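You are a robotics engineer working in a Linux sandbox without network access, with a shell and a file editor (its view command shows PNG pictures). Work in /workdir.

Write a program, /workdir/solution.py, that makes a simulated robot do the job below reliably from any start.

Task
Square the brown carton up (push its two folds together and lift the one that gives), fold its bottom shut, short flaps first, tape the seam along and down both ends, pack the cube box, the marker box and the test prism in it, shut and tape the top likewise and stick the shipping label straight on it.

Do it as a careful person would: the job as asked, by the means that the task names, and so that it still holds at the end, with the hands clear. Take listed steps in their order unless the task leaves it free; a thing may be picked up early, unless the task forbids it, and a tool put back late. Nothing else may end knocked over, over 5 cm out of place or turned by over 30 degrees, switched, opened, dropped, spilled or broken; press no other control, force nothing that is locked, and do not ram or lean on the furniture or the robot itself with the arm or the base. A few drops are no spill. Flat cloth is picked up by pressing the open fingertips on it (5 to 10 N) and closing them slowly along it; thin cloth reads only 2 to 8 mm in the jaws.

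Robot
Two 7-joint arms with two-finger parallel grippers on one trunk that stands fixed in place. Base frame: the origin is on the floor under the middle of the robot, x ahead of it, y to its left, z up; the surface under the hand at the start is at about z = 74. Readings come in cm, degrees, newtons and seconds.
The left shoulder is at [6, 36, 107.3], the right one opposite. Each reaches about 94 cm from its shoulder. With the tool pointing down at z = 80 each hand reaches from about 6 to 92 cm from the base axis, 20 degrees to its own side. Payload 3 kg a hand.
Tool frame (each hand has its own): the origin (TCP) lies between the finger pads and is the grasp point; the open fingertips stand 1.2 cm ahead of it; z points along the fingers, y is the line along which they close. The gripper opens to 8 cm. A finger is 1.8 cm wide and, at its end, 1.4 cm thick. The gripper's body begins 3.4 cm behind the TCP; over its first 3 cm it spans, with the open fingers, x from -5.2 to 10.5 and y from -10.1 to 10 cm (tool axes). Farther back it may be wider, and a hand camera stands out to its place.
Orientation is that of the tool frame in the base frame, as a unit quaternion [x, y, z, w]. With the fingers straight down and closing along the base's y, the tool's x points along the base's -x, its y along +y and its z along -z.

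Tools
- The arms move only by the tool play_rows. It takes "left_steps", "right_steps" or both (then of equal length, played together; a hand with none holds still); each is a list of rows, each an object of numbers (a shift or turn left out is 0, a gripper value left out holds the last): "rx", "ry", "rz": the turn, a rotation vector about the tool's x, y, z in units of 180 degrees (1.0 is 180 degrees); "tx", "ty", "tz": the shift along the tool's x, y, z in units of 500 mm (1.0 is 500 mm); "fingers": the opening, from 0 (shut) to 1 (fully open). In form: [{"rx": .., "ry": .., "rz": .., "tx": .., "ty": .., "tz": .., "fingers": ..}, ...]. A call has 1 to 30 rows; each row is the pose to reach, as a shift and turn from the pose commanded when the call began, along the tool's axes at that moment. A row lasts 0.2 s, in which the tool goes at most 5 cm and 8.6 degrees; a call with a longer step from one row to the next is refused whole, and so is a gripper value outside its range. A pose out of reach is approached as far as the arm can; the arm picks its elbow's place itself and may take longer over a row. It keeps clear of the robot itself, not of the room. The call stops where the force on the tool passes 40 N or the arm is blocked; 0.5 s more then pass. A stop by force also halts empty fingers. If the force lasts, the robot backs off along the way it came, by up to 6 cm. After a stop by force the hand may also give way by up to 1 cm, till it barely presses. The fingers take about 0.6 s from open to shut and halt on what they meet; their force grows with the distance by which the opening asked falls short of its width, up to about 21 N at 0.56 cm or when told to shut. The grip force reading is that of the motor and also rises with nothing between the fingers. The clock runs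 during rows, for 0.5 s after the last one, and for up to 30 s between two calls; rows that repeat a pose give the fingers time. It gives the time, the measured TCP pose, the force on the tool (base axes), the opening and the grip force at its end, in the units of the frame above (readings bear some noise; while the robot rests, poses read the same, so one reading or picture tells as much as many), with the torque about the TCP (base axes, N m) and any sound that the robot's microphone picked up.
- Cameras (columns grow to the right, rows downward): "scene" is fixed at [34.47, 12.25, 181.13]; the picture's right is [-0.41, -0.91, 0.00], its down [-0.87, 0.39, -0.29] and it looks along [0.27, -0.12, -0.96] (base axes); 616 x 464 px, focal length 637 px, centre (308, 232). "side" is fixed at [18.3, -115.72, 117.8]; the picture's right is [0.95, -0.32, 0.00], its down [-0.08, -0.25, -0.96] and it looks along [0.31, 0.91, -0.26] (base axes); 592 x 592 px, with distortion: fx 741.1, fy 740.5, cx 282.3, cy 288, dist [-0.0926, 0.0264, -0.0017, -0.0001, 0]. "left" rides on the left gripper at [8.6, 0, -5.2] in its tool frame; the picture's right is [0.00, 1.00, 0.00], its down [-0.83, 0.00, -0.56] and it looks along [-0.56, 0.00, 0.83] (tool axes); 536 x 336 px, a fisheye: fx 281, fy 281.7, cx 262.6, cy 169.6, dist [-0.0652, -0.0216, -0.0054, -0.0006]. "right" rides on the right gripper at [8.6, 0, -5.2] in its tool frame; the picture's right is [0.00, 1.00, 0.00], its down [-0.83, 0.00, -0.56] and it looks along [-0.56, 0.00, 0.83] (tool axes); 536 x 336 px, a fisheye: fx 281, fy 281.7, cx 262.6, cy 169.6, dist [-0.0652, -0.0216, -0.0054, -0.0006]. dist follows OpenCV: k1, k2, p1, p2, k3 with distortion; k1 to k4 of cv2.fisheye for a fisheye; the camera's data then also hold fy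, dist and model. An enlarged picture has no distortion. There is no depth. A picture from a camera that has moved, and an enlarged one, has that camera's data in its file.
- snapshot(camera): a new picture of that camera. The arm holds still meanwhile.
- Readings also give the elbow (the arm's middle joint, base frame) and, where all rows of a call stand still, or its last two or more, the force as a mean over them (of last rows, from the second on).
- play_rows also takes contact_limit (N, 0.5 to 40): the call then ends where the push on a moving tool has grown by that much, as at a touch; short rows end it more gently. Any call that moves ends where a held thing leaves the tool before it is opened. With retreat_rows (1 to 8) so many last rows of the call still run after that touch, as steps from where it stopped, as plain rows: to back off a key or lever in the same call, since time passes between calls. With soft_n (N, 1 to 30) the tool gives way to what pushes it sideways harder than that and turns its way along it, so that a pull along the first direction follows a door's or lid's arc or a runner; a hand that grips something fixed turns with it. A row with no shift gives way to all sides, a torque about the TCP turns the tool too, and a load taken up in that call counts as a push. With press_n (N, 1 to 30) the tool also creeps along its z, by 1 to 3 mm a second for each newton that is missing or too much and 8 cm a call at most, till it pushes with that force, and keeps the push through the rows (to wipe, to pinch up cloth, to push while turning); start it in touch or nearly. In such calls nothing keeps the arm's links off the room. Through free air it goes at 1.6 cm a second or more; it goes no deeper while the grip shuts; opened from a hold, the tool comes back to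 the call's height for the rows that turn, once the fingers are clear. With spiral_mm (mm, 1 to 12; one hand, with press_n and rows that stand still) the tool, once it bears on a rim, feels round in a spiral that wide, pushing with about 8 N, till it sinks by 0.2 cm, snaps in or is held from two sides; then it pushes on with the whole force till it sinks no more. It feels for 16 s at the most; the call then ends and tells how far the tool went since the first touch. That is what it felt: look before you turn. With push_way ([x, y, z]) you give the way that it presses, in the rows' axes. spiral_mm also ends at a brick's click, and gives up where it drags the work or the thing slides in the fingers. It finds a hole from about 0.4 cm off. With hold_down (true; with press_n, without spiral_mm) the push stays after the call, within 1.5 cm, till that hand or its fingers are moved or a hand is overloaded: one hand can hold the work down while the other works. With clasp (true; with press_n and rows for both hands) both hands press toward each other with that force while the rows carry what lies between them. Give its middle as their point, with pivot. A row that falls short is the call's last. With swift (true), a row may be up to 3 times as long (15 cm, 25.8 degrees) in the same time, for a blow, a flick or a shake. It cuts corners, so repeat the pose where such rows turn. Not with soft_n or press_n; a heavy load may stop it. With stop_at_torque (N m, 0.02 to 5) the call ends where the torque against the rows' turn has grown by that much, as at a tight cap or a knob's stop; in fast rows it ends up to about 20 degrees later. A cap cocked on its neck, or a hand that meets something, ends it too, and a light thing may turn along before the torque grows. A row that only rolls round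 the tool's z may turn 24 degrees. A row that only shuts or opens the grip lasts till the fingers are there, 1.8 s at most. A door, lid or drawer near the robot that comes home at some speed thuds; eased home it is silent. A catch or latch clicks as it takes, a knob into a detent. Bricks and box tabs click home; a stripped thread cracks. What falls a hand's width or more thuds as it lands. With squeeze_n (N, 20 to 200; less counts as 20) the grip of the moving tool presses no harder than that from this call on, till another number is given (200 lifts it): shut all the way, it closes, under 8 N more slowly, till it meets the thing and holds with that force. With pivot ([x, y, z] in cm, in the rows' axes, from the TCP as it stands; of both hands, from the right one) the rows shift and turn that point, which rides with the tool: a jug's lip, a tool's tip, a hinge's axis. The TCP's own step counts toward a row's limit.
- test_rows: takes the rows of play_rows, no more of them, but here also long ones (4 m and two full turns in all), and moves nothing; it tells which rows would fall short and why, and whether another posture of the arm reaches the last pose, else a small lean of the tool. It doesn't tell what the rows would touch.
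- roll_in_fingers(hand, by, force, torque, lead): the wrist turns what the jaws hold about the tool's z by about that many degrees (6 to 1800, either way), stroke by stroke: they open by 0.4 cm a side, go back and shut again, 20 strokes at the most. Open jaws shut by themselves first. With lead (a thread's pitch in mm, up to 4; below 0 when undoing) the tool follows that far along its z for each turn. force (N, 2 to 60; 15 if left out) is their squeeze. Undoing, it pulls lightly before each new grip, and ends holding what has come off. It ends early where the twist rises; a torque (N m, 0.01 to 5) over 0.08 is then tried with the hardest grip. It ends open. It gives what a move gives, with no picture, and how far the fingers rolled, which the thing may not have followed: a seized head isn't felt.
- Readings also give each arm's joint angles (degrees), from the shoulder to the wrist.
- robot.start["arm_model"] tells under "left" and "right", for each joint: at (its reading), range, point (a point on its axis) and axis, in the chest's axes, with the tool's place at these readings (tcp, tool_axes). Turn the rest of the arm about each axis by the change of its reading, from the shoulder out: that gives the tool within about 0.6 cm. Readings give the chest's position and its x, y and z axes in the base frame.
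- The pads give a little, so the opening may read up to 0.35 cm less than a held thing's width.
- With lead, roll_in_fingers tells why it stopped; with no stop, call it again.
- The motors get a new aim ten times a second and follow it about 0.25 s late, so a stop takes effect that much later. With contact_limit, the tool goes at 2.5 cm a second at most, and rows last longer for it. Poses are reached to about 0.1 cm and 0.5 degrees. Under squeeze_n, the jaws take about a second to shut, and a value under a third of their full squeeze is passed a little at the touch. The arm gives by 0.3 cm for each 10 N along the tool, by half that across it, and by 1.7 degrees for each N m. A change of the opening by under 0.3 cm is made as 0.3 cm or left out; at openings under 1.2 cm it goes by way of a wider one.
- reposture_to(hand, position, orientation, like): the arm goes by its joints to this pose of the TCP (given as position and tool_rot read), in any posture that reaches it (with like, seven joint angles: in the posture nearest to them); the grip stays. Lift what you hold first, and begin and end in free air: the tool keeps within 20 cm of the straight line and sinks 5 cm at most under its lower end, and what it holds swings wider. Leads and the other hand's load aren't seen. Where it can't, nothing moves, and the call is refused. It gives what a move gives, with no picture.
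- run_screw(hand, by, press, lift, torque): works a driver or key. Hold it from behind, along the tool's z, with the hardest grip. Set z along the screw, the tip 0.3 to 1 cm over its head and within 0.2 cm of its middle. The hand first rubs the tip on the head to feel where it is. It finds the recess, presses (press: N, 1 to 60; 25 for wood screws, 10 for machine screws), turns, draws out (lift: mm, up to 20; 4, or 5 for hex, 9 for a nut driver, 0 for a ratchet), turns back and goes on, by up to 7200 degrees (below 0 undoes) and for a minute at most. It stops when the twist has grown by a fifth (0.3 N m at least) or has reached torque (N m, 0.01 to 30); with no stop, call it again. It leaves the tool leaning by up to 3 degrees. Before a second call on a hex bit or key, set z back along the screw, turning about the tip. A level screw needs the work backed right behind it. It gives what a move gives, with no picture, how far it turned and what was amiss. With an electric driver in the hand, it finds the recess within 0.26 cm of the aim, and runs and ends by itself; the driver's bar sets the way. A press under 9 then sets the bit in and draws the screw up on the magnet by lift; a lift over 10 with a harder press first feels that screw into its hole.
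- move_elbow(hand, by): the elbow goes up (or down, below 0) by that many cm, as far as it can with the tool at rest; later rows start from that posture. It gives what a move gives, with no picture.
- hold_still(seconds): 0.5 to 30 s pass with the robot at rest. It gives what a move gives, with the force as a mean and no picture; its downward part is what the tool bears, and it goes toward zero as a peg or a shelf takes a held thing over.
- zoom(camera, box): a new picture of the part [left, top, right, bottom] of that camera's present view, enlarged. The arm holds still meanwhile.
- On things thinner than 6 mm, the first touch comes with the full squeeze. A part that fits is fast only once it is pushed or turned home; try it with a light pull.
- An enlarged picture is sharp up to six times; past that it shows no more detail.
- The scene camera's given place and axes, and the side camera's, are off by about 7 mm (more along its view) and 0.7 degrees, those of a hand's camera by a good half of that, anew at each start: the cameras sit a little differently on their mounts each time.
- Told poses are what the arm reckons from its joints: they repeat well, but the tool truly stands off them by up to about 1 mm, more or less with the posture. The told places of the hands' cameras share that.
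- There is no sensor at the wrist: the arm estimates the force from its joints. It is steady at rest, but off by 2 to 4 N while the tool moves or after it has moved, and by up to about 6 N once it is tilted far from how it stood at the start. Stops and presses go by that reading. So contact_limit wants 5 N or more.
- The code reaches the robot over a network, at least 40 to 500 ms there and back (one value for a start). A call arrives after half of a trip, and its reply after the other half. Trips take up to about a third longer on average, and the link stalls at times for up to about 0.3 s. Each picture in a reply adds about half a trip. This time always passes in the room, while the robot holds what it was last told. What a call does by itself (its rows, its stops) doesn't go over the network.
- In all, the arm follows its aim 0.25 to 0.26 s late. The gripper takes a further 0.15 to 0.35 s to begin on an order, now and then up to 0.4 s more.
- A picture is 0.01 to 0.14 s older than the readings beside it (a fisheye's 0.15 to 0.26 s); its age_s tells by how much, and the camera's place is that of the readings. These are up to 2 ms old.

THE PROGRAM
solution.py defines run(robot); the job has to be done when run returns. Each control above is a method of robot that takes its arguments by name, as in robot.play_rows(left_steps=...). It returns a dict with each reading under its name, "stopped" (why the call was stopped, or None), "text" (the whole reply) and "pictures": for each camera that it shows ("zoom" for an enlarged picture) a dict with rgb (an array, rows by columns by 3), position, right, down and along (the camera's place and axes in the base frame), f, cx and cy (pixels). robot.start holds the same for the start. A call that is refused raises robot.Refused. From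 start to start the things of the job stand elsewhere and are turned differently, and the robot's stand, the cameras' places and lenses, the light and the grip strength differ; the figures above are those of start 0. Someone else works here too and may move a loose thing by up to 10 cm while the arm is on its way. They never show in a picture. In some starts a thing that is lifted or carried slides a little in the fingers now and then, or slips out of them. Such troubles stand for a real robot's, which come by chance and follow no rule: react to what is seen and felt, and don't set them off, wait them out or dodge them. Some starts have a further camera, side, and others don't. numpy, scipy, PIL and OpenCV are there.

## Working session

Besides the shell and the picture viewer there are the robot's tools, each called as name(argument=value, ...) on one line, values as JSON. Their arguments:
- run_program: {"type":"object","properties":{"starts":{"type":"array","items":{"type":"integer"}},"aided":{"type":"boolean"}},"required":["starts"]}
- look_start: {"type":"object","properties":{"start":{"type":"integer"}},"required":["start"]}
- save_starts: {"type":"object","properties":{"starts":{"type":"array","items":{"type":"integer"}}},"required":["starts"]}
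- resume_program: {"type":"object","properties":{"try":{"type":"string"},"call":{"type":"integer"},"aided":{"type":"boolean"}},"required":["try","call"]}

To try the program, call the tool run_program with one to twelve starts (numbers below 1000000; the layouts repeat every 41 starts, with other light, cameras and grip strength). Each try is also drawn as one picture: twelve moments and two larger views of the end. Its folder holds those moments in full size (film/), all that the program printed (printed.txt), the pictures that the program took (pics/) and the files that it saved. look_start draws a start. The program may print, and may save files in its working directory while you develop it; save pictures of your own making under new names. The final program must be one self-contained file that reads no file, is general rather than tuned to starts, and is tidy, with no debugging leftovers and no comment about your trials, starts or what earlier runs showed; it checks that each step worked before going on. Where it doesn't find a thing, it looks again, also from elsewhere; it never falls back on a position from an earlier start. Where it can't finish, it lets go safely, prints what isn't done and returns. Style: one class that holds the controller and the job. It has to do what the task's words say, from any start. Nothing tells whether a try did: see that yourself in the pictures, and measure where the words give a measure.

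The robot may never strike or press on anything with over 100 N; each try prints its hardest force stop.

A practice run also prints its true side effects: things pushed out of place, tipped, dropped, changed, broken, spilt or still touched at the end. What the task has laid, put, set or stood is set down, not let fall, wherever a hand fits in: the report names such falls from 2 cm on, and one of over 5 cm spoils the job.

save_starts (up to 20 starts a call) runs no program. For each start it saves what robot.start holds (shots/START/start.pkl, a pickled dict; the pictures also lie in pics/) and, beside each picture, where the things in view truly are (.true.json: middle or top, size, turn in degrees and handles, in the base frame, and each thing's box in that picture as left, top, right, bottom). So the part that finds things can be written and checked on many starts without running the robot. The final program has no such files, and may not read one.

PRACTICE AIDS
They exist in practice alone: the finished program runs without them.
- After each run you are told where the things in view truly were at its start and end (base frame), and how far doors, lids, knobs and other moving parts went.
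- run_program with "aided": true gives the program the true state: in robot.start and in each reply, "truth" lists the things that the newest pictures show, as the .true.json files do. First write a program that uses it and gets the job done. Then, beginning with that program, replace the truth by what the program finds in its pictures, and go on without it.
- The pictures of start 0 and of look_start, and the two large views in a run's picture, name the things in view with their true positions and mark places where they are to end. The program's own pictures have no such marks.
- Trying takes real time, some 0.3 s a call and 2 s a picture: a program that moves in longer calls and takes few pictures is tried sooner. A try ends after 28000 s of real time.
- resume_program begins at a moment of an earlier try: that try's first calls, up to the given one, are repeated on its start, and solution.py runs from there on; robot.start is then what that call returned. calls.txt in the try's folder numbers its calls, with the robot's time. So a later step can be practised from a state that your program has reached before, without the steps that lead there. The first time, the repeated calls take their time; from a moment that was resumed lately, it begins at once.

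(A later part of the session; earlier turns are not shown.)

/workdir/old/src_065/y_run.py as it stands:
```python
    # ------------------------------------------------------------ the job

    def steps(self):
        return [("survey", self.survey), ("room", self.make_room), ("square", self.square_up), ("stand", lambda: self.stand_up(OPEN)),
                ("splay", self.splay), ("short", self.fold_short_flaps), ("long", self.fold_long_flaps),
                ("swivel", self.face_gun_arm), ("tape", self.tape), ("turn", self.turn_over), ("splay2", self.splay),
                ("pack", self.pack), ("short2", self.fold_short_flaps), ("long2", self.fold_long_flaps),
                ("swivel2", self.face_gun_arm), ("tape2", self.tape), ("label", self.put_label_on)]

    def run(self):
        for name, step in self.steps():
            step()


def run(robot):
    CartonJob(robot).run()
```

```bash
cd /workdir; cat src/b_vision.py
```

```text
# ---------------------------------------------------------------- pictures

def project(view, points):
    """Pixels of points in a view, which is a pinhole or a fisheye picture."""
    x, y, z = np.moveaxis((points - view.position) @ view.axes, -1, 0)
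    if view.dist is None:
        scale = 1 / np.maximum(z, 0.5)
    else:
        off = np.hypot(x, y) + 1e-9
        theta = np.minimum(np.arctan2(off, z), 1.4)
        scale = theta * np.polyval([*view.dist[::-1], 1], theta ** 2) / off
    return np.stack([x * scale, y * scale], -1) * view.focal + view.centre


def on_level(view, pixels, z):
    """Points at height z that these pixels of a pinhole view show."""
    flat = (np.asarray(pixels, float) - view.centre) / view.focal
    rays = np.concatenate([flat, np.ones_like(flat[..., :1])], -1) @ view.axes.T
    return view.position + rays * (z - view.position[2]) / rays[..., 2:]


def sample(image, pixels, outside=0.0):
    pixels = pixels.astype(np.float32)
    return cv2.remap(image, pixels[..., 0], pixels[..., 1], cv2.INTER_LINEAR, borderValue=outside)


def tones(rgb, table):
    """Redness, blueness and lightness of each pixel, as logarithms against the table's colour."""
    level = np.log((cv2.GaussianBlur(rgb.astype(np.float32), (0, 0), 0.8) + 4) / (table + 4).astype(np.float32))
    return level[..., 0] - level[..., 1], level[..., 2] - level[..., 1], level[..., 1]


COLOURS = {
    "brown": lambda r, b, light: (r - b > 0.15) & (r < 0.55) & (b > -0.9) & (b < -0.06),
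    "red": lambda r, b, light: (r > 0.4) & (b > -0.2) & (light > -2),
    "yellow": lambda r, b, light: (b < -0.65) & (r < 0.38) & (light > -1),
    "blue": lambda r, b, light: (b - r > 0.38) & (light > -2),
    "dark": lambda r, b, light: (light < -0.7) & (b - r > 0.02) & (b - r < 0.5),
    "white": lambda r, b, light: (b - r > 0.055) & (b - r < 0.3) & (light > -0.7),
    "pale": lambda r, b, light: (b - r > 0.035) & (light > -0.7),
}


def colour_mask(view, *names):
    return np.any([COLOURS[name](*view.tones) for name in names], axis=0).astype(np.uint8)


def blobs(mask, least):
    """The pixels of each patch of at least that size, largest first."""
    _, labels, stats, _ = cv2.connectedComponentsWithStats(mask)
    order = 1 + np.argsort(-stats[1:, cv2.CC_STAT_AREA])
    return [np.argwhere(labels == i)[:, ::-1] for i in order if stats[i, cv2.CC_STAT_AREA] >= least]


def draw(view, hulls):
    """The share of each pixel that the convex polygons cover."""
    height, width = view.hidden.shape
    image = np.zeros((2 * height, 2 * width), np.uint8)
    for hull in hulls:
        cv2.fillConvexPoly(image, np.int32(np.clip(hull * 2 + 0.5, -9000, 9000) * 16), 255, shift=4)
    return cv2.resize(image, (width, height), interpolation=cv2.INTER_AREA).astype(np.float32) / 255


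def outline(view, solids):
    """The picture of a union of convex solids, and points on its rim: two vertices, a share, a normal."""
    pixels = project(view, np.vstack(solids))
    hulls, first = [], 0
    for solid in solids:
        own = np.float32(pixels[first:first + len(solid)])
        hulls.append(first + cv2.convexHull(own, returnPoints=False)[:, 0])
        first += len(solid)
    drawn = draw(view, [pixels[hull] for hull in hulls])
    a, b = np.concatenate(hulls), np.concatenate([np.roll(hull, -1) for hull in hulls])
    counts = np.minimum(np.linalg.norm(pixels[b] - pixels[a], axis=1) / 3 + 0.5, 300).astype(int)
    share = np.concatenate([(np.arange(n) + 0.5) / max(n, 1) for n in counts])[:, None]
    a, b = np.repeat(a, counts), np.repeat(b, counts)
    edge = pixels[b] - pixels[a]
    normal = edge[:, ::-1] * (1, -1) / np.linalg.norm(edge, axis=1, keepdims=True)
    at = pixels[a] + edge * share
    keep = np.zeros(len(at), bool)
    if len(at):
        keep = (sample(drawn, (at + 2 * normal)[None])[0] < 0.3) & (sample(view.hidden, at[None], 1.0)[0] < 0.5)
    return drawn, at[keep], a[keep], b[keep], share[keep], normal[keep]


def fit(views, masks, model, start, spread, reaches=(3, 3, 3, 2, 2, 1.2, 1.2, 0.7, 0.7, 0.5, 0.5)):
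    """Fit a model's outline to masks; gives its values and the share of the rim that then agrees.

    model(values, view) gives convex solids; `spread` is how far each value may be from `start`.
    """
    start, spread = np.asarray(start, float), np.asarray(spread, float)
    values, agree = start.copy(), 0.0
    for reach in reaches:
        rows, misses = [], []
        for view, mask in zip(views, masks):
            solids = model(values, view)
            drawn, at, a, b, share, normal = outline(view, solids)
            if len(at) < 8:
                continue
            points = np.vstack(solids)
            scale = view.focal[0] / np.mean((points - view.position) @ view.axes[:, 2])
            offsets = np.linspace(-reach, reach, 21) * scale
            lines = at[:, None] + normal[:, None] * offsets[:, None]
            misses.append(sample((mask - drawn) * (1 - view.hidden), lines).mean(1) * 2 * reach)
            pixels, slopes = project(view, points), []
            for nudge in np.eye(len(values)) * 0.02:
                moved = (project(view, np.vstack(model(values + nudge, view))) - pixels) / 0.02 / scale
                slopes.append(((moved[a] * (1 - share) + moved[b] * share) * normal).sum(1))
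            rows.append(np.transpose(slopes))
        if not rows:
            return start, 0.0
        rows, misses = np.vstack(rows), np.concatenate(misses)
        weight = 1 / (1 + (misses / (0.3 * reach if reach < 1 else reach)) ** 2) ** 2 / reach ** 2
        values += np.linalg.solve((rows.T * weight) @ rows + np.diag(spread ** -2),
                                  (rows.T * weight) @ misses + (start - values) / spread ** 2)
        agree = np.mean(np.abs(misses) < 0.6 * reach)
    return values, agree


def resampled(view, axes, focal, centre, size):
    """The view as a pinhole camera at the same place would see it."""
    new = SimpleNamespace(**{**vars(view), "axes": axes, "focal": vec(focal, focal), "centre": centre, "dist": None})
    flat = (np.stack(np.meshgrid(np.arange(size[0]), np.arange(size[1])), -1) - centre) / focal
    pixels = project(view, view.position + 50 * (flat @ axes[:, :2].T + axes[:, 2]))
    new.rgb, new.tones = sample(view.rgb, pixels), [sample(tone, pixels) for tone in view.tones]
    new.hidden = sample(view.hidden, pixels, 1.0)
    return new


def close_up(view, point, radius, size=220):
    """A square view of the ball of that radius round the point."""
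    way = point - view.position
    focal = size / 2 * np.linalg.norm(way) / radius
    return resampled(view, frame(way, x=view.axes[:, 0]), focal, vec(size, size) / 2, (size, size))


def overhead(view):
    """A view straight down in which a pixel shows the same spot of the table for every camera."""
    centre = (view.position[:2] - (15, -90))[::-1] * 3
    return resampled(view, np.column_stack([-Y, -X, -Z]), 3 * (view.position[2] - TABLE), (480, 330) - centre, (480, 330))


# ---------------------------------------------------------------- shapes, as lists of convex solids

def cuboid(low, high):
    return corners(block(np.add(low, high) / 2, np.eye(3), np.subtract(high, low)))


def disc(x, y, radius, *heights):
    return np.array([(x + radius * cos(a), y + radius * sin(a), z) for a in range(0, 360, 15) for z in heights])


def standing_at(solids, x, y, yaw):
    axes = turn(Z, yaw)
    return [solid @ axes.T + (x, y, TABLE) for solid in solids]


OPEN, FOLDED, SHUT = (0, 0, 0, 0), (50, 88, 50, 88), (90, 90, 90, 90)


def carton_shape(opening, lower, upper):
    """Walls and flaps about the carton's middle: x along it, y across, z toward the upper flaps.

    Walls count from the one at -y, anticlockwise; a flap's angle is 90 when it is folded shut.
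    """
    slant = WIDTH * vec(cos(opening), sin(opening), 0) / 2
    ends = [i * LENGTH / 2 * X + j * slant for i, j in ((-1, -1), (1, -1), (1, 1), (-1, 1))]
    solids = []
    for i in range(4):
        a, b = ends[i], ends[(i + 1) % 4]
        along = (b - a) / (LENGTH, WIDTH)[i % 2]
        out, half, width = vec(along[1], -along[0], 0), WALL / 2 - CARD * (i % 2), (FLAP, SHORT_FLAP)[i % 2]
        solids.append(np.array([p + out * d + Z * z for p in (a, b) for d in (0, CARD) for z in (-half, half)]))
        for sign, angle in ((-1, lower[i]), (1, upper[i])):
            way, face = sign * Z * cos(angle) - out * sin(angle), out * cos(angle) + sign * Z * sin(angle)
            solids.append(np.array([p + sign * half * Z + way * r + face * d for p in (a + 0.3 * along, b - 0.3 * along)
                                    for r in (0, width) for d in (0, CARD)]))
    return solids


def lying_shape(opening, far=OPEN):
    """The carton on its long wall, about the middle of that wall on the table."""
    lift = vec(WIDTH / 2 * cos(opening), 0, WIDTH / 2 * sin(opening) + CARD)
    return [solid[:, [0, 2, 1]] + lift for solid in carton_shape(opening, OPEN, far)]


def upright_shape(opening, lower, upper):
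    """The carton on its lower flaps, about the spot of the table under its middle."""
    return [solid + Z * (hinge_height(lower) - WALL / 2) for solid in carton_shape(opening, lower, upper)]


def hinge_height(lower):
    """Height of the upper long flaps' folds above the table."""
    return WALL + (CARD if lower == SHUT else FLAP + 0.1)


# Each item: length, width, height, colours, shape.
ITEMS = {
    "marker box": (9.0, 4.6, 3.4, ("blue",), [cuboid((-4.5, -2.3, 0), (4.5, 2.3, 3.4))]),
    "test prism": (10.0, 4.2, 3.6, ("yellow",),
                   [np.array([(x, 2.1 * cos(a), 1.8 + 2.1 * sin(a)) for x in (-5, 5) for a in range(0, 360, 60)])]),
    "cube box": (8.2, 5.4, 3.0, ("white",), [cuboid((-4.1, -2.7, 0), (4.1, 2.7, 3.0))]),
}

# The items in the order of packing: the height at which each is held, its place along the seam, the height of what
# it is set on, and the roll of the hand that gets it there past the end walls.
PACKING = {
    "cube box": SimpleNamespace(grip=2.3, along=-2.1, floor=CARD, roll=18),
    "marker box": SimpleNamespace(grip=2.6, along=0.4, floor=CARD, roll=0),
    "test prism": SimpleNamespace(grip=2.0, along=0.4, floor=CARD + 3.4, roll=0),
}
PACKING_LEAN = 20.0

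# The tape gun's frame has its origin in the handle's middle, x toward the nose and z along the roller.
GUN_LEVEL = 2.9
GUN_RED = [cuboid((-6.3, -1, GUN_LEVEL - 1.35), (6.3, 1, GUN_LEVEL + 1.35)), disc(12.3, 2.8, 3.4, 2 * GUN_LEVEL)]
ROLLER, ROLLER_RADIUS = vec(23.4, -3.45, 0), 1.3
GUN_GRIP = vec(5, 0, 0.3), frame(leaning(-X, 24), x=X)


def gun_boxes(gun):
    """The lying gun as obstacles: handle, roll and nose."""
    parts = (((0, 0, 2.3), 0, (13, 2.4, 4.6)), ((12.6, 2.7, 2.9), 0, (10, 10, 5.8)), ((12.6, 2.7, 2.9), 45, (10, 10, 5.8)),
             ((20.7, -1.8, 2.9), -25, (9, 3.6, 5.8)))
    return [block(gun.at + gun.axes @ at, gun.axes @ turn(Z, yaw), size) for at, yaw, size in parts]


def gun_balls(grip):
    """Spheres, in the tool frame, that cover the gun when the tool has this pose in the gun's frame."""
    parts = ((-5, 0, 1.9), (-1, 0, 1.9), (10.2, 2.7, 3.3), (12.6, 5.1, 3.3), (15, 2.7, 3.3), (12.6, 0.3, 3.3), (19, -1.5, 3.1), (22.5, -2.7, 3.2))
    return [((vec(x, y, 0) - grip[0]) @ grip[1], radius) for x, y, radius in parts]


# The label lies on its feeder with its free end toward +x; the leaflet leans back toward +x.
LABEL_LENGTH, LABEL_WIDTH, FEEDER_HEIGHT = 11.4, 7.6, 7.5
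LABEL_SHAPE = [cuboid((-LABEL_LENGTH / 2, -LABEL_WIDTH / 2, FEEDER_HEIGHT), (LABEL_LENGTH / 2, LABEL_WIDTH / 2, FEEDER_HEIGHT))]
LEAFLET = block((7.65, 0, 13.25), turn(Y, 30), (0.4, 42, 30.6))
```

```bash
cd /workdir; cat src/d_look.py
```

```text
    # ------------------------------------------------------------ seeing

    @staticmethod
    def view_of(picture):
        dist = vec(*picture["dist"]) if picture.get("model") == "fisheye" else None
        return SimpleNamespace(position=vec(*picture["position"]), rgb=np.ascontiguousarray(picture["rgb"]), dist=dist,
                               axes=np.column_stack([unit(picture[key]) for key in ("right", "down", "along")]),
                               focal=vec(picture["f"], picture.get("fy", picture["f"])),
                               centre=vec(picture["cx"], picture["cy"]))

    def camera_of(self, hand, picture):
        """A hand's camera in its tool frame, with the table's colour and the error of its mount, both still unknown."""
        view, (position, axes) = self.view_of(picture), self.pose(hand)
        view.position, view.axes = axes.T @ (view.position - position), axes.T @ view.axes
        view.table, view.error = None, np.zeros(6)
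        return view

    @staticmethod
    def corrected(view, error):
        """The view of a camera that sits off its told place by a shift (cm) and a turn (degrees) in the tool frame."""
        twist = Rotation.from_rotvec(np.radians(view.tool @ error[3:])).as_matrix()
        return SimpleNamespace(**{**vars(view), "position": view.position + view.tool @ error[:3], "axes": twist @ view.axes})

    def picture(self, hand, point=None, radius=None):
        """A view from a hand's camera: all of it, or the ball of that radius round the point, enlarged."""
        camera, (position, axes) = self.camera[hand], self.pose(hand)
        box = None
        if point is not None:
            local = axes.T @ (point - position)
            size = vec(*camera.rgb.shape[1::-1])
            half = size / size[1] * camera.focal[0] * np.arctan(radius / np.linalg.norm(local - camera.position))
            middle = np.clip(project(camera, local), half, size - half)
            box = [int(v) for v in (*(middle - half), *(middle + half))] if half[1] < 0.35 * size[1] else None
        if box:
            picture = self.call("zoom", camera=hand, box=box)["pictures"]["zoom"]
        else:
            picture = self.call("snapshot", camera=hand)["pictures"][hand]
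        return self.develop(hand, picture)

    def develop(self, hand, picture):
        """Add the tones to a picture, and the part of it that the robot hides."""
        camera, view = self.camera[hand], self.view_of(picture)
        position, view.tool = self.pose(hand)
        view.hand = hand
        view = self.corrected(view, camera.error)
        hidden = np.zeros(view.rgb.shape[:2], np.uint8)
        if view.dist is not None:
            hidden[:] = 1
            cv2.circle(hidden, np.int32(view.centre).tolist(), int(0.9 * view.focal[0]), 0, -1)
        inner = self.opening(hand) / 2 - 0.2
        for side in (1, -1):
            for low, high in (((-1.2, inner, -1.5), (1.2, inner + 2.2, 1.5)), ((-1.6, inner + 0.6, -3.6), (1.6, inner + 3.6, -0.5)),
                              ((-3, 0, -6), (3, 10.3, -3.2))):
                pixels = project(view, position + cuboid(low, high) * (1, side, 1) @ view.tool.T)
                cv2.fillConvexPoly(hidden, cv2.convexHull(np.int32(np.clip(pixels, -5000, 5000))), 1)
        second = self.arm[other(hand)]
        for ball, radius in zip(arm_balls(second, self.joints(other(hand))), second.radius):
            if unit(ball - view.position) @ view.axes[:, 2] > 0.3:
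                rim = disc(0, 0, radius + 1, 0) @ frame(ball - view.position, x=view.axes[:, 0]).T + ball
                cv2.fillConvexPoly(hidden, np.int32(np.clip(project(view, rim), -5000, 5000)), 1)
        view.hidden = hidden.astype(np.float32)
        if camera.table is None:
            camera.table = self.table_colour(view)
        view.tones = tones(view.rgb, camera.table)
        return view

    @staticmethod
    def table_colour(view):
        """The commonest bright colour on the middle of the table."""
        spots = np.array([[(x, y, TABLE) for x in np.arange(55, 72, 0.5)] for y in np.arange(-60, 42, 0.5)])
        pixels = project(view, spots)
        colours = sample(cv2.blur(view.rgb, (3, 3)), pixels)[sample(view.hidden, pixels, 1.0) < 0.5].astype(float) + 1
        colours = colours[colours[:, 1] > np.median(colours[:, 1])]
        warmth = np.log(colours[:, 0] / colours[:, 2])
        counts, edges = np.histogram(warmth, np.arange(-0.5, 1, 0.02))
        return np.median(colours[np.abs(warmth - edges[counts.argmax()] - 0.01) < 0.04], axis=0)

    @staticmethod
    def filled_mask(view, *colours):
        """A colour mask with print and other holes filled."""
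        mask = cv2.morphologyEx(colour_mask(view, *colours), cv2.MORPH_OPEN, np.ones((3, 3), np.uint8))
        contours = cv2.findContours(mask, cv2.RETR_EXTERNAL, cv2.CHAIN_APPROX_SIMPLE)[0]
        return cv2.drawContours(mask, contours, -1, 1, -1)

    def search(self, views, name, shape, colours, area, yaws, near=None):
        """Find a rigid thing on the table by its colours; gives its place, or None."""
        points = np.vstack(shape)
        middle = (points.min(0) + points.max(0)) / 2
        radius = np.linalg.norm(points - middle, axis=1).max()
        seeds = []
        for view in views:
            top = self.without_others(overhead(view), name)
            mask = self.filled_mask(top, *colours) * (top.hidden < 0.5)
            for blob in blobs(cv2.morphologyEx(mask, cv2.MORPH_CLOSE, np.ones((7, 7), np.uint8)), 9 * area * 0.35)[:6]:
                spot = on_level(top, blob.mean(0), TABLE + middle[2])
                if len(blob) < 9 * area * 5 and self.on_table(spot) and (near is None or np.linalg.norm((spot - near)[:2]) < 20):
                    seeds += [spot] * all(np.linalg.norm(spot - seed) > 0.4 * radius for seed in seeds)
        best, best_score = None, 0.0
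        for seed in seeds:
            parts = [self.without_others(close_up(view, seed, radius * 1.3 + 3, 150), name) for view in views]
            parts = sorted(parts, key=lambda part: part.hidden.mean() + np.linalg.norm(part.position - seed) / 100)[:3]
            masks = [self.filled_mask(part, *colours) for part in parts]

            def model(values, _=None):
                return standing_at(shape, *values)

            def score(values):
                drawn = [outline(part, model(values))[0] * (1 - part.hidden) for part in parts]
                return sum((d * mask).sum() for d, mask in zip(drawn, masks)) / (sum(d.sum() for d in drawn) + 50)

            starts = sorted(([*(seed - turn(Z, yaw) @ middle)[:2], yaw] for yaw in yaws), key=score)
            for start in starts[-2:]:
                values, agree = fit(parts, masks, model, start, (10, 10, 40), np.minimum(radius / 3, (6, 6, 3, 3, 2, 1.2, 0.7, 0.7)))
                if agree * score(values) > best_score and self.on_table(values):
                    best, best_score = values, agree * score(values)
        return place(*best, score=best_score) if best_score > 0.25 else None

    def on_table(self, spots):
        x, y = spots[..., 0], spots[..., 1]
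        return (x > self.near_edge) & (x < self.near_edge + 66) & (y > self.right_end + 1) & (y < self.left_end - 1)

    def without_others(self, view, name):
        """The view with the fixtures hidden that could be taken for the named thing."""
        alike = {"cube box": ("leaflet", "feeder"), "label": ("leaflet",), "carton": ("tape gun", "label"),
                 "test prism": ("tape gun",)}
        hulls = [cv2.convexHull(np.float32(project(view, corners(box))))[:, 0]
                 for thing in alike.get(name, ()) for box in self.things.get(thing, ())]
        return SimpleNamespace(**{**vars(view), "hidden": np.maximum(view.hidden, draw(view, hulls))})

    def find_table(self, views):
        """The table's near edge and its two ends: the lines beyond which little has the table's colour."""
        tops = [overhead(view) for view in views]
        seen = sum(1 - top.hidden for top in tops)
        off = sum((cv2.blur(top.tones[1] - top.tones[0], (3, 3)) > 0.028) * (1 - top.hidden) for top in tops)
        xs = on_level(tops[0], [(0, row) for row in range(len(seen))], TABLE)[:, 0]
        ys = on_level(tops[0], [(column, 0) for column in range(seen.shape[1])], TABLE)[:, 1]

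        def first_off(part, axis, candidates, values):
            share = ((off * part).sum(axis) + 1) / ((seen * part).sum(axis) + 1)
            return values[candidates & (share > 0.6)]

        self.near_edge = first_off(np.abs(ys + 10) < 50, 1, xs < 60, xs).max(initial=18)
        strip = (np.abs(xs - self.near_edge - 24) < 22)[:, None]
        self.left_end = first_off(strip, 0, ys > 40, ys).min(initial=60)
        self.right_end = first_off(strip, 0, ys < -60, ys).max(initial=-85)

    def find_leaflet(self, views):
        """The leaflet, by its lower part, which stands out against the table."""
        tops = [overhead(view) for view in views]
        masks, feet = [], []
        for top in tops:
            spots = on_level(top, np.stack(np.meshgrid(*map(np.arange, top.hidden.shape[::-1])), -1), TABLE)
            pale = colour_mask(top, "pale") * self.on_table(spots) * (top.hidden < 0.5)
            masks.append(cv2.morphologyEx(pale, cv2.MORPH_OPEN, np.ones((3, 3), np.uint8)))
            feet += [spots[blob[:, 1], blob[:, 0]] for blob in blobs(masks[-1], 2500)[:1]]
            covered = cv2.dilate(colour_mask(top, "brown", "dark", "red"), np.ones((5, 5), np.uint8))
            top.hidden = np.maximum(top.hidden, np.float32(covered | ~self.on_table(spots)))
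        if not feet:
            return None
        feet = np.vstack(feet)
        front = np.percentile(feet[:, 0], 2)
        start = (front, np.median(feet[feet[:, 0] < front + 8, 1]), 0)
        values, _ = fit(tops, masks, lambda values, _: standing_at([corners(LEAFLET)], *values), start, (10, 10, 20),
                        (8, 8, 5, 5, 3, 3, 1.5, 1.5, 0.9, 0.9))
        return place(*values)

    def find_label(self, views):
        """The label on its feeder; its x points to the free end."""
        feeder = self.search(views, "label", [cuboid((-6, -5.9, 0), (6, 5.9, FEEDER_HEIGHT))], ("dark", "white"), 150,
                             range(0, 90, 15))
        label = feeder and self.search(views, "label", LABEL_SHAPE, ("white",), 90, range(0, 180, 15), feeder.at)
        if label and (label.at - feeder.at) @ label.u < 0:
            label = place(*label.at[:2], label.yaw + 180)
        return label

    def find_item(self, views, name):
        length, width, _, colours, shape = ITEMS[name]
        return self.search(views, name, shape, colours, length * width, range(0, 180, 15))

    def find_gun(self, views):
        near = None
        for view in views:
            top = overhead(view)
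            red = cv2.morphologyEx(colour_mask(top, "red") * (top.hidden < 0.5), cv2.MORPH_CLOSE, np.ones((3, 3), np.uint8))
            parts = blobs(red, 120)[:2]
            if len(parts) == 2:
                handle, hub = sorted(parts, key=lambda part: np.divide(*np.linalg.eigvalsh(np.cov(part.T))))
                handle, hub = on_level(top, handle.mean(0), TABLE + GUN_LEVEL), on_level(top, hub.mean(0), TABLE + 2 * GUN_LEVEL)
                parts = [close_up(each, (handle + hub) / 2, 16) for each in views]
                values, agree = fit(parts, [colour_mask(part, "red") for part in parts],
                                    lambda values, _: standing_at(GUN_RED, *values),
                                    (*handle[:2], heading(hub - handle) - 12), (5, 5, 20), (2, 2, 1.2, 1.2, 0.7, 0.7, 0.5))
                if agree > (near.score if near else 0.4):
                    near = place(*values, score=agree)
        return near

    def find_flat_carton(self, views):
        """The flat carton, about the middle of its lower long wall; its x points to the fold that lifts."""
        flat = self.search(views, "carton", lying_shape(2), ("brown",), 1000, range(-180, 0, 10))
        if flat is None:
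            return None
        dark = []
        for along in (5, 11):
            slit = flat.at + Z + np.array([[flat.u * (along + d) + flat.v * v for d in np.linspace(-1, 1, 11)]
                                           for v in (-11, -9, -7, 7, 9, 11)])
            dark.append(sum(np.ptp(sample(view.tones[2], project(view, slit)), axis=1).sum()
                            * (sample(view.hidden, project(view, slit), 1.0).max() < 0.5) for view in views))
        return flat if dark[0] > dark[1] else place(*(flat.at + 16 * flat.u)[:2], flat.yaw + 180)

    def note_leaflet(self, leaflet):
        self.leaflet = leaflet
        self.things["leaflet"] = [block(leaflet.at + leaflet.axes @ (LEAFLET[0] + 3 * LEAFLET[1][:, 0]), leaflet.axes @ LEAFLET[1],
                                        (6, 42, 30.6))]

    def note_label(self, label):
        self.label = label
        self.things["feeder"] = [block(label.at - 2.6 * label.u + 3.75 * Z, label.axes, (12.4, 12.4, 7.5)),
                                 block(label.at + FEEDER_HEIGHT * Z, label.axes, (LABEL_LENGTH + 1, LABEL_WIDTH + 1, 0.6))]

    def note_item(self, name, item):
        self.items[name] = item
        self.things[name] = [block(item.at + Z * ITEMS[name][2] / 2, item.axes, ITEMS[name][:3])]

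    def note_gun(self, gun):
        self.gun = gun
        self.things["tape gun"] = gun_boxes(gun)

    def note_carton(self, carton, solids):
        self.carton = carton = SimpleNamespace(**{**vars(self.carton or carton), **vars(carton), "shape": solids})
        points = np.vstack(solids)
        low, high = points.min(0), points.max(0)
        self.things["carton"] = [block(carton.at + carton.axes @ (low + high) / 2, carton.axes, high - low)]

    def lookout_views(self, target, radius=None, hands=HANDS):
        self.travel(**{hand: self.lookout_posture(hand, self.station.at) for hand in hands})
        self.wait(0.5)
        return [self.picture(hand, *((target, radius) if radius else ())) for hand in hands]

    def calibrate(self, views, flat):
        """Find how each camera sits off its told place, from views of the flat carton at several turns of the hand."""
        parts = [self.without_others(close_up(view, flat.at + 8 * flat.u, 28, 360), "carton") for view in views]

        def model(values, view):
            true = self.corrected(view, values[4:10] if view.hand == "left" else values[10:])
            return [(solid - true.position) @ true.axes @ view.axes.T + view.position
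                    for solid in standing_at(lying_shape(values[3]), *values[:3])]

        spread = [3, 3, 5, 1] + [0.5, 0.5, 0.5, 0.5, 0.5, 0.5] * 2
        values, agree = fit(parts, [colour_mask(part, "brown") for part in parts], model,
                            [*flat.at[:2], flat.yaw, 2] + [0] * 12, spread, (1.5, 1.5, 0.9, 0.9, 0.6, 0.6, 0.5))
        if agree < 0.7:
            return False
        self.camera["left"].error, self.camera["right"].error = values[4:10], values[10:]
        return True

    def fit_carton(self, views, shape, extras, spread, wide):
        """Fit a shape with further values, from each of these first guesses at them; near its last place, or anywhere."""
        guess, middle = self.carton, np.vstack(shape(extras[0])).mean(0)
        seeds = [(*guess.at[:2], guess.yaw)]
        for view in views if wide else ():
            top = self.without_others(overhead(view), "carton")
            for blob in blobs(colour_mask(top, "brown") * (top.hidden < 0.5), 2500)[:1]:
                spot = on_level(top, blob.mean(0), TABLE + middle[2])
                seeds += [(*(spot - turn(Z, guess.yaw + by) @ middle)[:2], guess.yaw + by) for by in (-40, -20, 0, 20, 40)]

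        def fitted(start, size):
            centre = vec(*start[:2], TABLE) + turn(Z, start[2]) @ middle
            parts = [self.without_others(close_up(view, centre, 27, size), "carton") for view in views]
            return fit(parts, [colour_mask(part, "brown") for part in parts],
                       lambda values, _: standing_at(shape(values[3:]), *values[:3]), start, [8, 8, 25, *spread])

        start = [*seeds[0], *extras[0]]
        if wide:
            start = max((fitted([*seed, *extra], 150) for seed in seeds for extra in extras), key=lambda found: found[1])[0]
        values, agree = fitted(start, 400)
        return place(*values[:3], opening=values[3], flaps=values[4:], score=agree) if agree > 0.75 else None

    def look_at_carton(self, shape, extras, spread):
        """Find the carton from both lookouts and note it."""
        middle = self.carton.at + self.carton.axes @ np.vstack(shape(extras[0])).mean(0)
        for radius in (21, None):
            carton = self.fit_carton(self.lookout_views(middle, radius), shape, extras, spread, wide=radius is None)
            if carton:
                self.note_carton(carton, shape([carton.opening, *carton.flaps]))
                return carton
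        raise Unseen("the carton is not as it should be")

    def look_at_lying(self, *openings, far=OPEN):
        return self.look_at_carton(lambda values: lying_shape(values[0], far), [[angle] for angle in openings], [30])

    def look_at_upright(self, lower, *uppers):
        return self.look_at_carton(lambda values: upright_shape(values[0], lower, values[1:]),
                                   [[90, *upper] for upper in uppers], [8] + [10] * 4)

    @staticmethod
    def seen(look, *arguments, **named):
        try:
            return look(*arguments, **named)
        except Unseen:
            return None

    def survey(self):
        """Find the table and all that lies on it."""
        def views_from(x, left_y, right_y, lean):
            axes = frame(leaning(X, lean), x=-X)
            self.move(rest=4, left=[(vec(x, left_y, 116), axes)], right=[(vec(x, right_y, 116), axes)])
            return [self.picture(hand) for hand in HANDS]

        views = views_from(39, 20, -30, 10) + views_from(53, 26, -20, 0)
        self.find_table(views)
        self.station = place(max(55, self.near_edge + 15), -10, STATION_YAW)
        leaflet = self.find_leaflet(views)
        if leaflet:
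            self.note_leaflet(leaflet)
        views += self.lookout_views(self.station.at)
        gun = self.find_gun(views)
        if gun:
            self.note_gun(gun)
        flat = self.find_flat_carton(views)
        if flat and self.calibrate(views, flat):
            views = [self.corrected(view, self.camera[view.hand].error) for view in views]
        gun, flat, label = self.find_gun(views), self.find_flat_carton(views), self.find_label(views)
        for spot in ((46, 8, -45, 10), (62, 22, -35, 5)):
            if not (gun and flat and label):
                views = views_from(*spot)
                gun, flat = gun or self.find_gun(views), flat or self.find_flat_carton(views)
                label = label or self.find_label(views)
        if not (gun and flat and label):
            raise RuntimeError("the carton, the tape gun or the label is not to be seen")
        self.note_gun(gun)
        self.note_carton(flat, lying_shape(2))
        self.note_label(label)
        for name in ITEMS:
            item = self.find_item(views, name)
            if item:
                self.note_item(name, item)
```

```bash
cd /workdir; cat src/e_square.py src/y_run.py
```

```text
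    # ------------------------------------------------------------ making room

    def footprint_gap(self, spot, low, high, boxes):
        """Least gap between a rectangle about a place on the table and the boxes."""
        grid = np.stack(np.meshgrid(np.linspace(low[0], high[0], 14), np.linspace(low[1], high[1], 10), [1.0]), -1)
        points = spot.at + grid.reshape(-1, 3) @ spot.axes.T
        return min(distance_to(points, box).min() for box in boxes)

    def choose_stations(self):
        """Where the carton is folded, taped and packed, and where it lies to be stood up: in easy reach, clear of all else."""
        boxes = self.boxes("carton")

        def working_cost(spot):
            x, y, _ = spot.at
            crowd = 16.5 - min(distance_to(spot.at + Z, box) for box in boxes)
            home = 16 - min(distance_to(spot.at + Z, box) for box in gun_boxes(self.gun_home))
            behind = 23 - (self.leaflet.at - spot.at) @ self.leaflet.u if self.leaflet else 0
            return (max(crowd, 0) ** 2 + max(home, 0) ** 2 + max(behind, 0) ** 2 / 4 + max(self.near_edge + 14 - x, 0) ** 2 / 4
                    + (x - 54) ** 2 / 60 + ((x - 54) / 7) ** 4 + (y + 13) ** 2 / 30)

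        def lying_cost(spot):
            crowd = 19.5 - min(distance_to(spot + Z, box) for box in boxes)
            return max(crowd, 0) ** 2 + (spot[0] - 56) ** 2 / 40 + (spot[1] + 15) ** 2 / 60

        rows = self.near_edge + np.arange(12.5, 34, 1.5)
        self.station = min((place(x, y, STATION_YAW) for x in rows - 2 for y in range(-19, -4, 2)), key=working_cost)
        x, y, _ = min((vec(x, y, TABLE) for x in rows for y in range(-28, -9, 2)), key=lying_cost)
        self.lying_place = place(x, y, np.interp(x, (48, 66), (-5, -30)))

    def squaring_cost(self, flat, boxes):
        """How much the things about it are in the way of squaring the carton up at that place."""
        hands = [self.backstop(flat, 3), shifted(self.backstop(flat, 25), -1.5 * flat.u),
                 shifted(self.cradle(flat, 2), 2.7 * flat.u), self.cradle(flat, 25)]
        wall = flat.at + np.array([(-11.5 - h, v, h) for h in (3, 7.5) for v in np.linspace(-13, 13, 9)]) @ flat.axes.T
        gaps = (hand_gap(hands, boxes) - 1.2, self.footprint_gap(flat, (-11, -13.2), (27, 13.2), boxes) - 0.5,
                min(distance_to(wall, box).min() for box in boxes) - 1)
        overhang = self.near_edge - 3 - min((flat.at + flat.axes @ (u, -13, 0))[0] for u in (-11, 27))
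        return sum(min(gap, 0) ** 2 for gap in gaps) + max(overhang, 0) ** 2 / 10 + max(abs(flat.yaw + 82) - 24, 0) / 5

    def best_flat_place(self, boxes):
        """The place for the flat carton that costs least, with the way to it, and that cost."""
        now = self.carton
        middle = now.at + 8 * now.u

        def between(goal, share):
            yaw = now.yaw + (goal.yaw - now.yaw) * share
            return place(*(middle + (goal.at + 8 * goal.u - middle) * share - 8 * turn(Z, yaw)[:, 0])[:2], yaw)

        def cost(goal):
            return (self.squaring_cost(goal, boxes) + 0.15 + np.linalg.norm(goal.at + 8 * goal.u - middle) / 60
                    + abs(goal.yaw - now.yaw) / 200)

        goals = [place(x, y, yaw) for x in self.near_edge + np.arange(12, 32, 3) for y in range(-22, 1, 3) for yaw in range(-100, -55, 10)]
        ranked = sorted(((cost(goal), i) for i, goal in enumerate(goals)))[:25]
        options = [(self.squaring_cost(now, boxes), [])]
        for value, i in ranked:
            way = [between(goals[i], share) for share in np.linspace(0, 1, 7)[1:]]
            swept = min(self.footprint_gap(spot, (-11, -13.2), (27, 13.2), boxes) for spot in way)
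            options.append((value + max(-swept, 0) ** 2, way))
        return min(options, key=lambda option: option[0])

    def make_room(self):
        """Slide the tape gun aside, and the flat carton to a free place if the work needs that."""
        self.gun_home = self.gun
        self.slide_gun(place(np.clip(self.gun.at[0], self.near_edge + 8, 62), self.right_end + 9, 0))
        self.choose_stations()
        self.look_at_lying(2)
        for _ in range(3):
            way = self.best_flat_place(self.boxes("carton"))[1]
            if not way:
                return
            self.attempt(self.drag_flat, way)
            self.look_at_lying(2)
            if self.squaring_cost(self.carton, self.boxes("carton")) < 0.8:
                return

    def drag_flat(self, way):
        """Press both hands on the flat carton and take it along the way."""
        def hands(flat, height, cameras):
            return {hand: (flat.at + flat.u * along + Z * (height + TIP), frame(-Z, x=flat.axes @ camera), 4)
                    for hand, along, camera in zip(HANDS, (-5, 21), cameras)}

        def paths(cameras):
            steps = [hands(self.carton, 12, cameras), *(hands(flat, 0.3, cameras) for flat in [self.carton, *way])]
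            return {hand: [step[hand] for step in steps] for hand in HANDS}

        styles = sorted([(-Y, -Y), (-X, -Y), (-Y, X), (-X, X)],
                        key=lambda cameras: -min(1.0, hand_gap(sum(paths(cameras).values(), []), self.boxes("carton"))))
        cameras = styles[0]
        self.prepare(paths(cameras))
        self.move(**{hand: [pose] for hand, pose in hands(self.carton, 2, cameras).items()})
        self.move(step=0.5, **{hand: path[1:2] for hand, path in paths(cameras).items()})
        self.move(step=1.2, swing=4, **{hand: path[2:] for hand, path in paths(cameras).items()})
        self.withdraw(left=10 * Z, right=10 * Z)
        self.note_carton(way[-1], lying_shape(2))

    # ------------------------------------------------------------ squaring up

    @staticmethod
    def backstop(flat, lean):
        """The left fingertips on the table against the fold that stays down."""
        axes = frame(leaning(-flat.u, lean), x=-flat.u)
        return flat.at - flat.u * LENGTH / 2 + Z * (0.25 + 1.8 * sin(lean)) + axes @ (0.9, 0, -TIP), axes, 5

    @staticmethod
    def cradle(flat, opening):
        """The outer right finger at the fold that lifts; from half way up, the inner one bears on the top wall."""
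        axes = frame(leaning(flat.u, np.interp(opening, (45, 75), (22, 6.2))), y=-flat.u)
        push = np.interp(opening, (14, 45, 80, 95), (1.5, 0.15, 0.15, 0))
        press = np.interp(opening, (62, 78, 86, 105), (0, 0.6, 0.6, 0.15))
        tip = flat.at + flat.u * (LENGTH / 2 + WIDTH * cos(opening) - push) + Z * (0.1 + WIDTH * sin(opening) - press)
        return tip + axes @ (0, 2, -TIP), axes, 4

    def square_up(self):
        """Open the carton, and take it past square for long enough that it stays square."""
        for _ in range(5):
            if self.carton.opening > 84:
                return
            self.attempt(self.open_walls)
            self.note_carton(self.carton, lying_shape(90) + lying_shape(60))
            self.look_at_lying(88, 55, 20)
        if self.carton.opening < 78:
            raise RuntimeError("the carton does not stay square")

    def open_walls(self):
        flat = self.carton
        start = 2 if flat.opening < 5 else flat.opening
        first = np.linspace(start, 88, 28)
        beside = shifted(self.cradle(flat, start), flat.u * np.interp(start, (14, 45), (2.7, 1.4)) + Z * 0.6 * (start > 62))
        right = [shifted(beside, 12 * Z), shifted(beside, 2 * Z), beside] + [self.cradle(flat, a) for a in (start, *first)]
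        past = [self.cradle(flat, a) for a in np.linspace(88, 133, 16)]
        stop = [shifted(self.backstop(flat, np.interp(a, (14, 50), (3, 25))), -flat.u * np.interp(a, (78, 88), (0, 0.5)))
                for a in (start, *first)]
        outside = shifted(stop[0], -0.6 * flat.u)
        left = [shifted(outside, 12 * Z - 3 * flat.u), shifted(outside, 2 * Z - 0.5 * flat.u), outside] + stop
        away = [shifted(stop[-1], Z - flat.u), shifted(stop[-1], 5 * Z - 3 * flat.u),
                (stop[-1][0] + 22 * Z - 13 * flat.u, self.backstop(flat, 10)[1])]
        self.prepare({"left": left + away, "right": right + right[-1:] * 3 + past})
        self.move(left=left[:2], right=right[:2])
        self.move(step=0.6, left=left[2:3], right=right[2:3])
        self.move(step=0.4, left=left[3:4], right=right[3:4])
        self.move(step=1, left=left[4:], right=right[4:])
        self.move(step=2, left=away)
        self.move(step=1, right=past)
        self.wait(30)
        self.move(step=1, right=[shifted(self.cradle(flat, a), Z * np.interp(a, (92, 110), (0.55, 0))) for a in np.linspace(133, 88, 14)])
        self.withdraw(right=7 * Z + flat.u)

    # ------------------------------------------------------------ moving the carton between both hands

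    @staticmethod
    def clasp_paths(start, goal, roll, tilts):
        """Both hands' poses to take the carton to the goal between the pads of their outer fingers.

        They press the end walls under the upper edge; to roll the carton toward its y, at the corner toward its -y.
        """
        middle = np.vstack(start.shape[::3]).mean(0)
        hull = np.vstack(start.shape) - middle
        top = np.vstack(start.shape[::3])[:, 2].max() - middle[2]
        lean, spot = (24, vec(0, 1.4 - WIDTH / 2, top - 1.5)) if roll else (17, vec(0, 0, top - 1.6))
        paths = {}
        for hand, out, tilt, camera in zip(HANDS, (-X, X), tilts, (1, -1)):
            tool = turn(X, tilt) @ frame(leaning(out, lean), x=camera * Y)
            pad = tool @ (0, 4 * np.sign(tool[:, 1] @ out), TIP)

            def pose(share, lift, off):
                axes = turn(Z, start.yaw + wrap(goal.yaw - start.yaw) * share) @ turn(X, -roll * share)
                at = (start.at + start.axes @ middle) * (1 - share) ** 2 + goal.at * share * (2 - share)
                at[2] = TABLE - (hull @ axes.T)[:, 2].min() + lift
                return at + axes @ (spot + out * (LENGTH / 2 + CARD + off) - pad), axes @ tool, 8

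            paths[hand] = [shifted(pose(0, 0, 2), 7 * Z), pose(0, 0, 1.5), pose(0, 0, 0.7), pose(0, 0, -SQUEEZE), pose(0, 1, -SQUEEZE),
                           *(pose(share, 1, -SQUEEZE) for share in np.linspace(0, 1, 13)[1:]),
                           pose(1, 0, -SQUEEZE), pose(1, 0, 1.2), shifted(pose(1, 0, 2), 7 * Z)]
        return paths

    def clasp(self, goals, shape_then, roll, tilts):
        """Take the carton to whichever of the goals suits the arms best."""
        start = self.carton
        choices = [(goal, self.clasp_paths(start, goal, roll, pair)) for goal in goals for pair in tilts]
        goal, paths = choices[self.prepare(*(paths for _, paths in choices))]
        self.move(step=2, **stretch(paths, 0, 3))
        before = self.force("left") - self.force("right")
        self.move(step=0.3, rest=3, **stretch(paths, 3, 4))
        if (self.force("left") - self.force("right") - before) @ start.u > -6:
            raise Stopped("the hands did not meet the carton")
        self.move(step=1.2, swing=4, **stretch(paths, 4, -3))
        self.move(step=0.3, **stretch(paths, -3, -2))
        self.move(step=0.6, rest=0, **stretch(paths, -2, -1))
        self.note_carton(place(*goal.at[:2], goal.yaw), shape_then)
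        self.move(step=2.5, rest=0, **stretch(paths, -1, None))

    def standing_paths(self, far):
        """Ways for a hand that pinches the upper flap at the end toward -y to stand the carton on its other end."""
        lying, goal, half = self.carton, self.station, WIDTH / 2 + CARD
        middle = lying.at + Z * half + lying.u * WIDTH / 2 * cos(lying.opening)
        pinch = vec(WIDTH / 2 * cos(lying.opening), -11.3, half - CARD / 2)
        hull = cuboid((-11.4, -WALL / 2 - FLAP, -half), (11.4, hinge_height(far) - WALL / 2, half))

        def path(dip, camera):
            def pose(share, lift):
                axes = turn(Z, lying.yaw + wrap(goal.yaw - lying.yaw) * share ** 2) @ turn(X, -90 * min(1, share * 1.2))
                at = middle + (goal.at - middle) * share ** 2
                at[2] = TABLE - (hull @ axes.T)[:, 2].min() + lift
                return at + axes @ pinch, axes @ turn(X, -dip * max(0, 1 - share * 3)) @ frame(Y, x=camera)

            grasp = pose(0, 0)
            before = shifted(grasp, -5 * grasp[1][:, 2])
            return [shifted(before, 4 * Z), before, grasp,
                    *(pose(share, 1.5 * min(1, share * 4)) for share in np.linspace(0, 1, 13)[1:]), pose(1, 0)]

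        return [{"right": path(dip, camera)} for dip in (10, 22) for camera in (-X, X)]

    def pinch_and_stand(self, far):
        choices = self.standing_paths(far)
        poses = choices[self.prepare(*choices)]["right"]
        self.move(step=2, right=[(*pose, 4.5) for pose in poses[:3]])
        self.grip(right=0)
        if self.opening("right") > 0.05:
            self.move(step=1.5, swing=4, right=poses[3:-1])
            self.move(step=0.4, right=poses[-1:])
            self.note_carton(self.station, upright_shape(90, far, OPEN))
        self.grip(right=3)
        self.withdraw(right=-7 * self.aim["right"][1][:, 2])

    def stand_up(self, far):
        """Stand the lying carton at the station, on its end toward +y, whose flaps are as given."""
        for _ in range(5):
            if min(self.plan(**paths)[0] for paths in self.standing_paths(far)) > 5 and abs(self.carton.yaw - self.lying_place.yaw) > 8:
                self.attempt(self.clasp, [self.lying_place], self.carton.shape, 0, ((0, 0), (0, 25), (-20, 25)))
            else:
                self.attempt(self.pinch_and_stand, far)
                if self.seen(self.look_at_upright, far, OPEN):
                    self.lower = far
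                    return
            self.look_at_lying(90, far=far)
        raise RuntimeError("the carton could not be stood up")

    def turn_over(self):
        """Lay the carton on its side, taped end away from the right hand, and stand it on that end."""
        for _ in range(3):
            x, y, _ = self.station.at
            goals = [place(min(x, max(58, self.near_edge + 13)), min(y, -14), yaw) for yaw in (-35, -50, -68)]
            self.attempt(self.clasp, goals, lying_shape(90, SHUT), 90, ((25, 78),))
            if self.seen(self.look_at_lying, 90, far=SHUT):
                return self.stand_up(SHUT)
            self.look_at_upright(OPEN, SHUT)
        raise RuntimeError("the carton could not be turned over")

    # ------------------------------------------------------------ the job

    def tidy_up(self):
        """Put the gun back where it lay, and take the hands away."""
        for _ in range(3):
            self.attempt(self.slide_gun, self.gun_home)
            gun = self.look_at_gun()
            if np.linalg.norm(gun.at - self.gun_home.at) < 2 and abs(wrap(gun.yaw - self.gun_home.yaw)) < 12:
                return self.travel(**{hand: self.lookout_posture(hand, self.station.at) for hand in HANDS})
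        raise RuntimeError("the tape gun is not where it lay")

    def steps(self):
        return [("survey", self.survey), ("room", self.make_room), ("square", self.square_up), ("stand", lambda: self.stand_up(OPEN)),
                ("splay", self.spread_long_flaps), ("short", self.fold_short_flaps), ("long", self.fold_long_flaps),
                ("tape", self.tape), ("turn", self.turn_over),
                ("pack", self.pack), ("short2", self.fold_short_flaps), ("long2", self.fold_long_flaps),
                ("tape2", self.tape), ("label", self.put_label_on), ("tidy", self.tidy_up)]

    def run(self):
        for name, step in self.steps():
            step()


def run(robot):
    CartonJob(robot).run()
```

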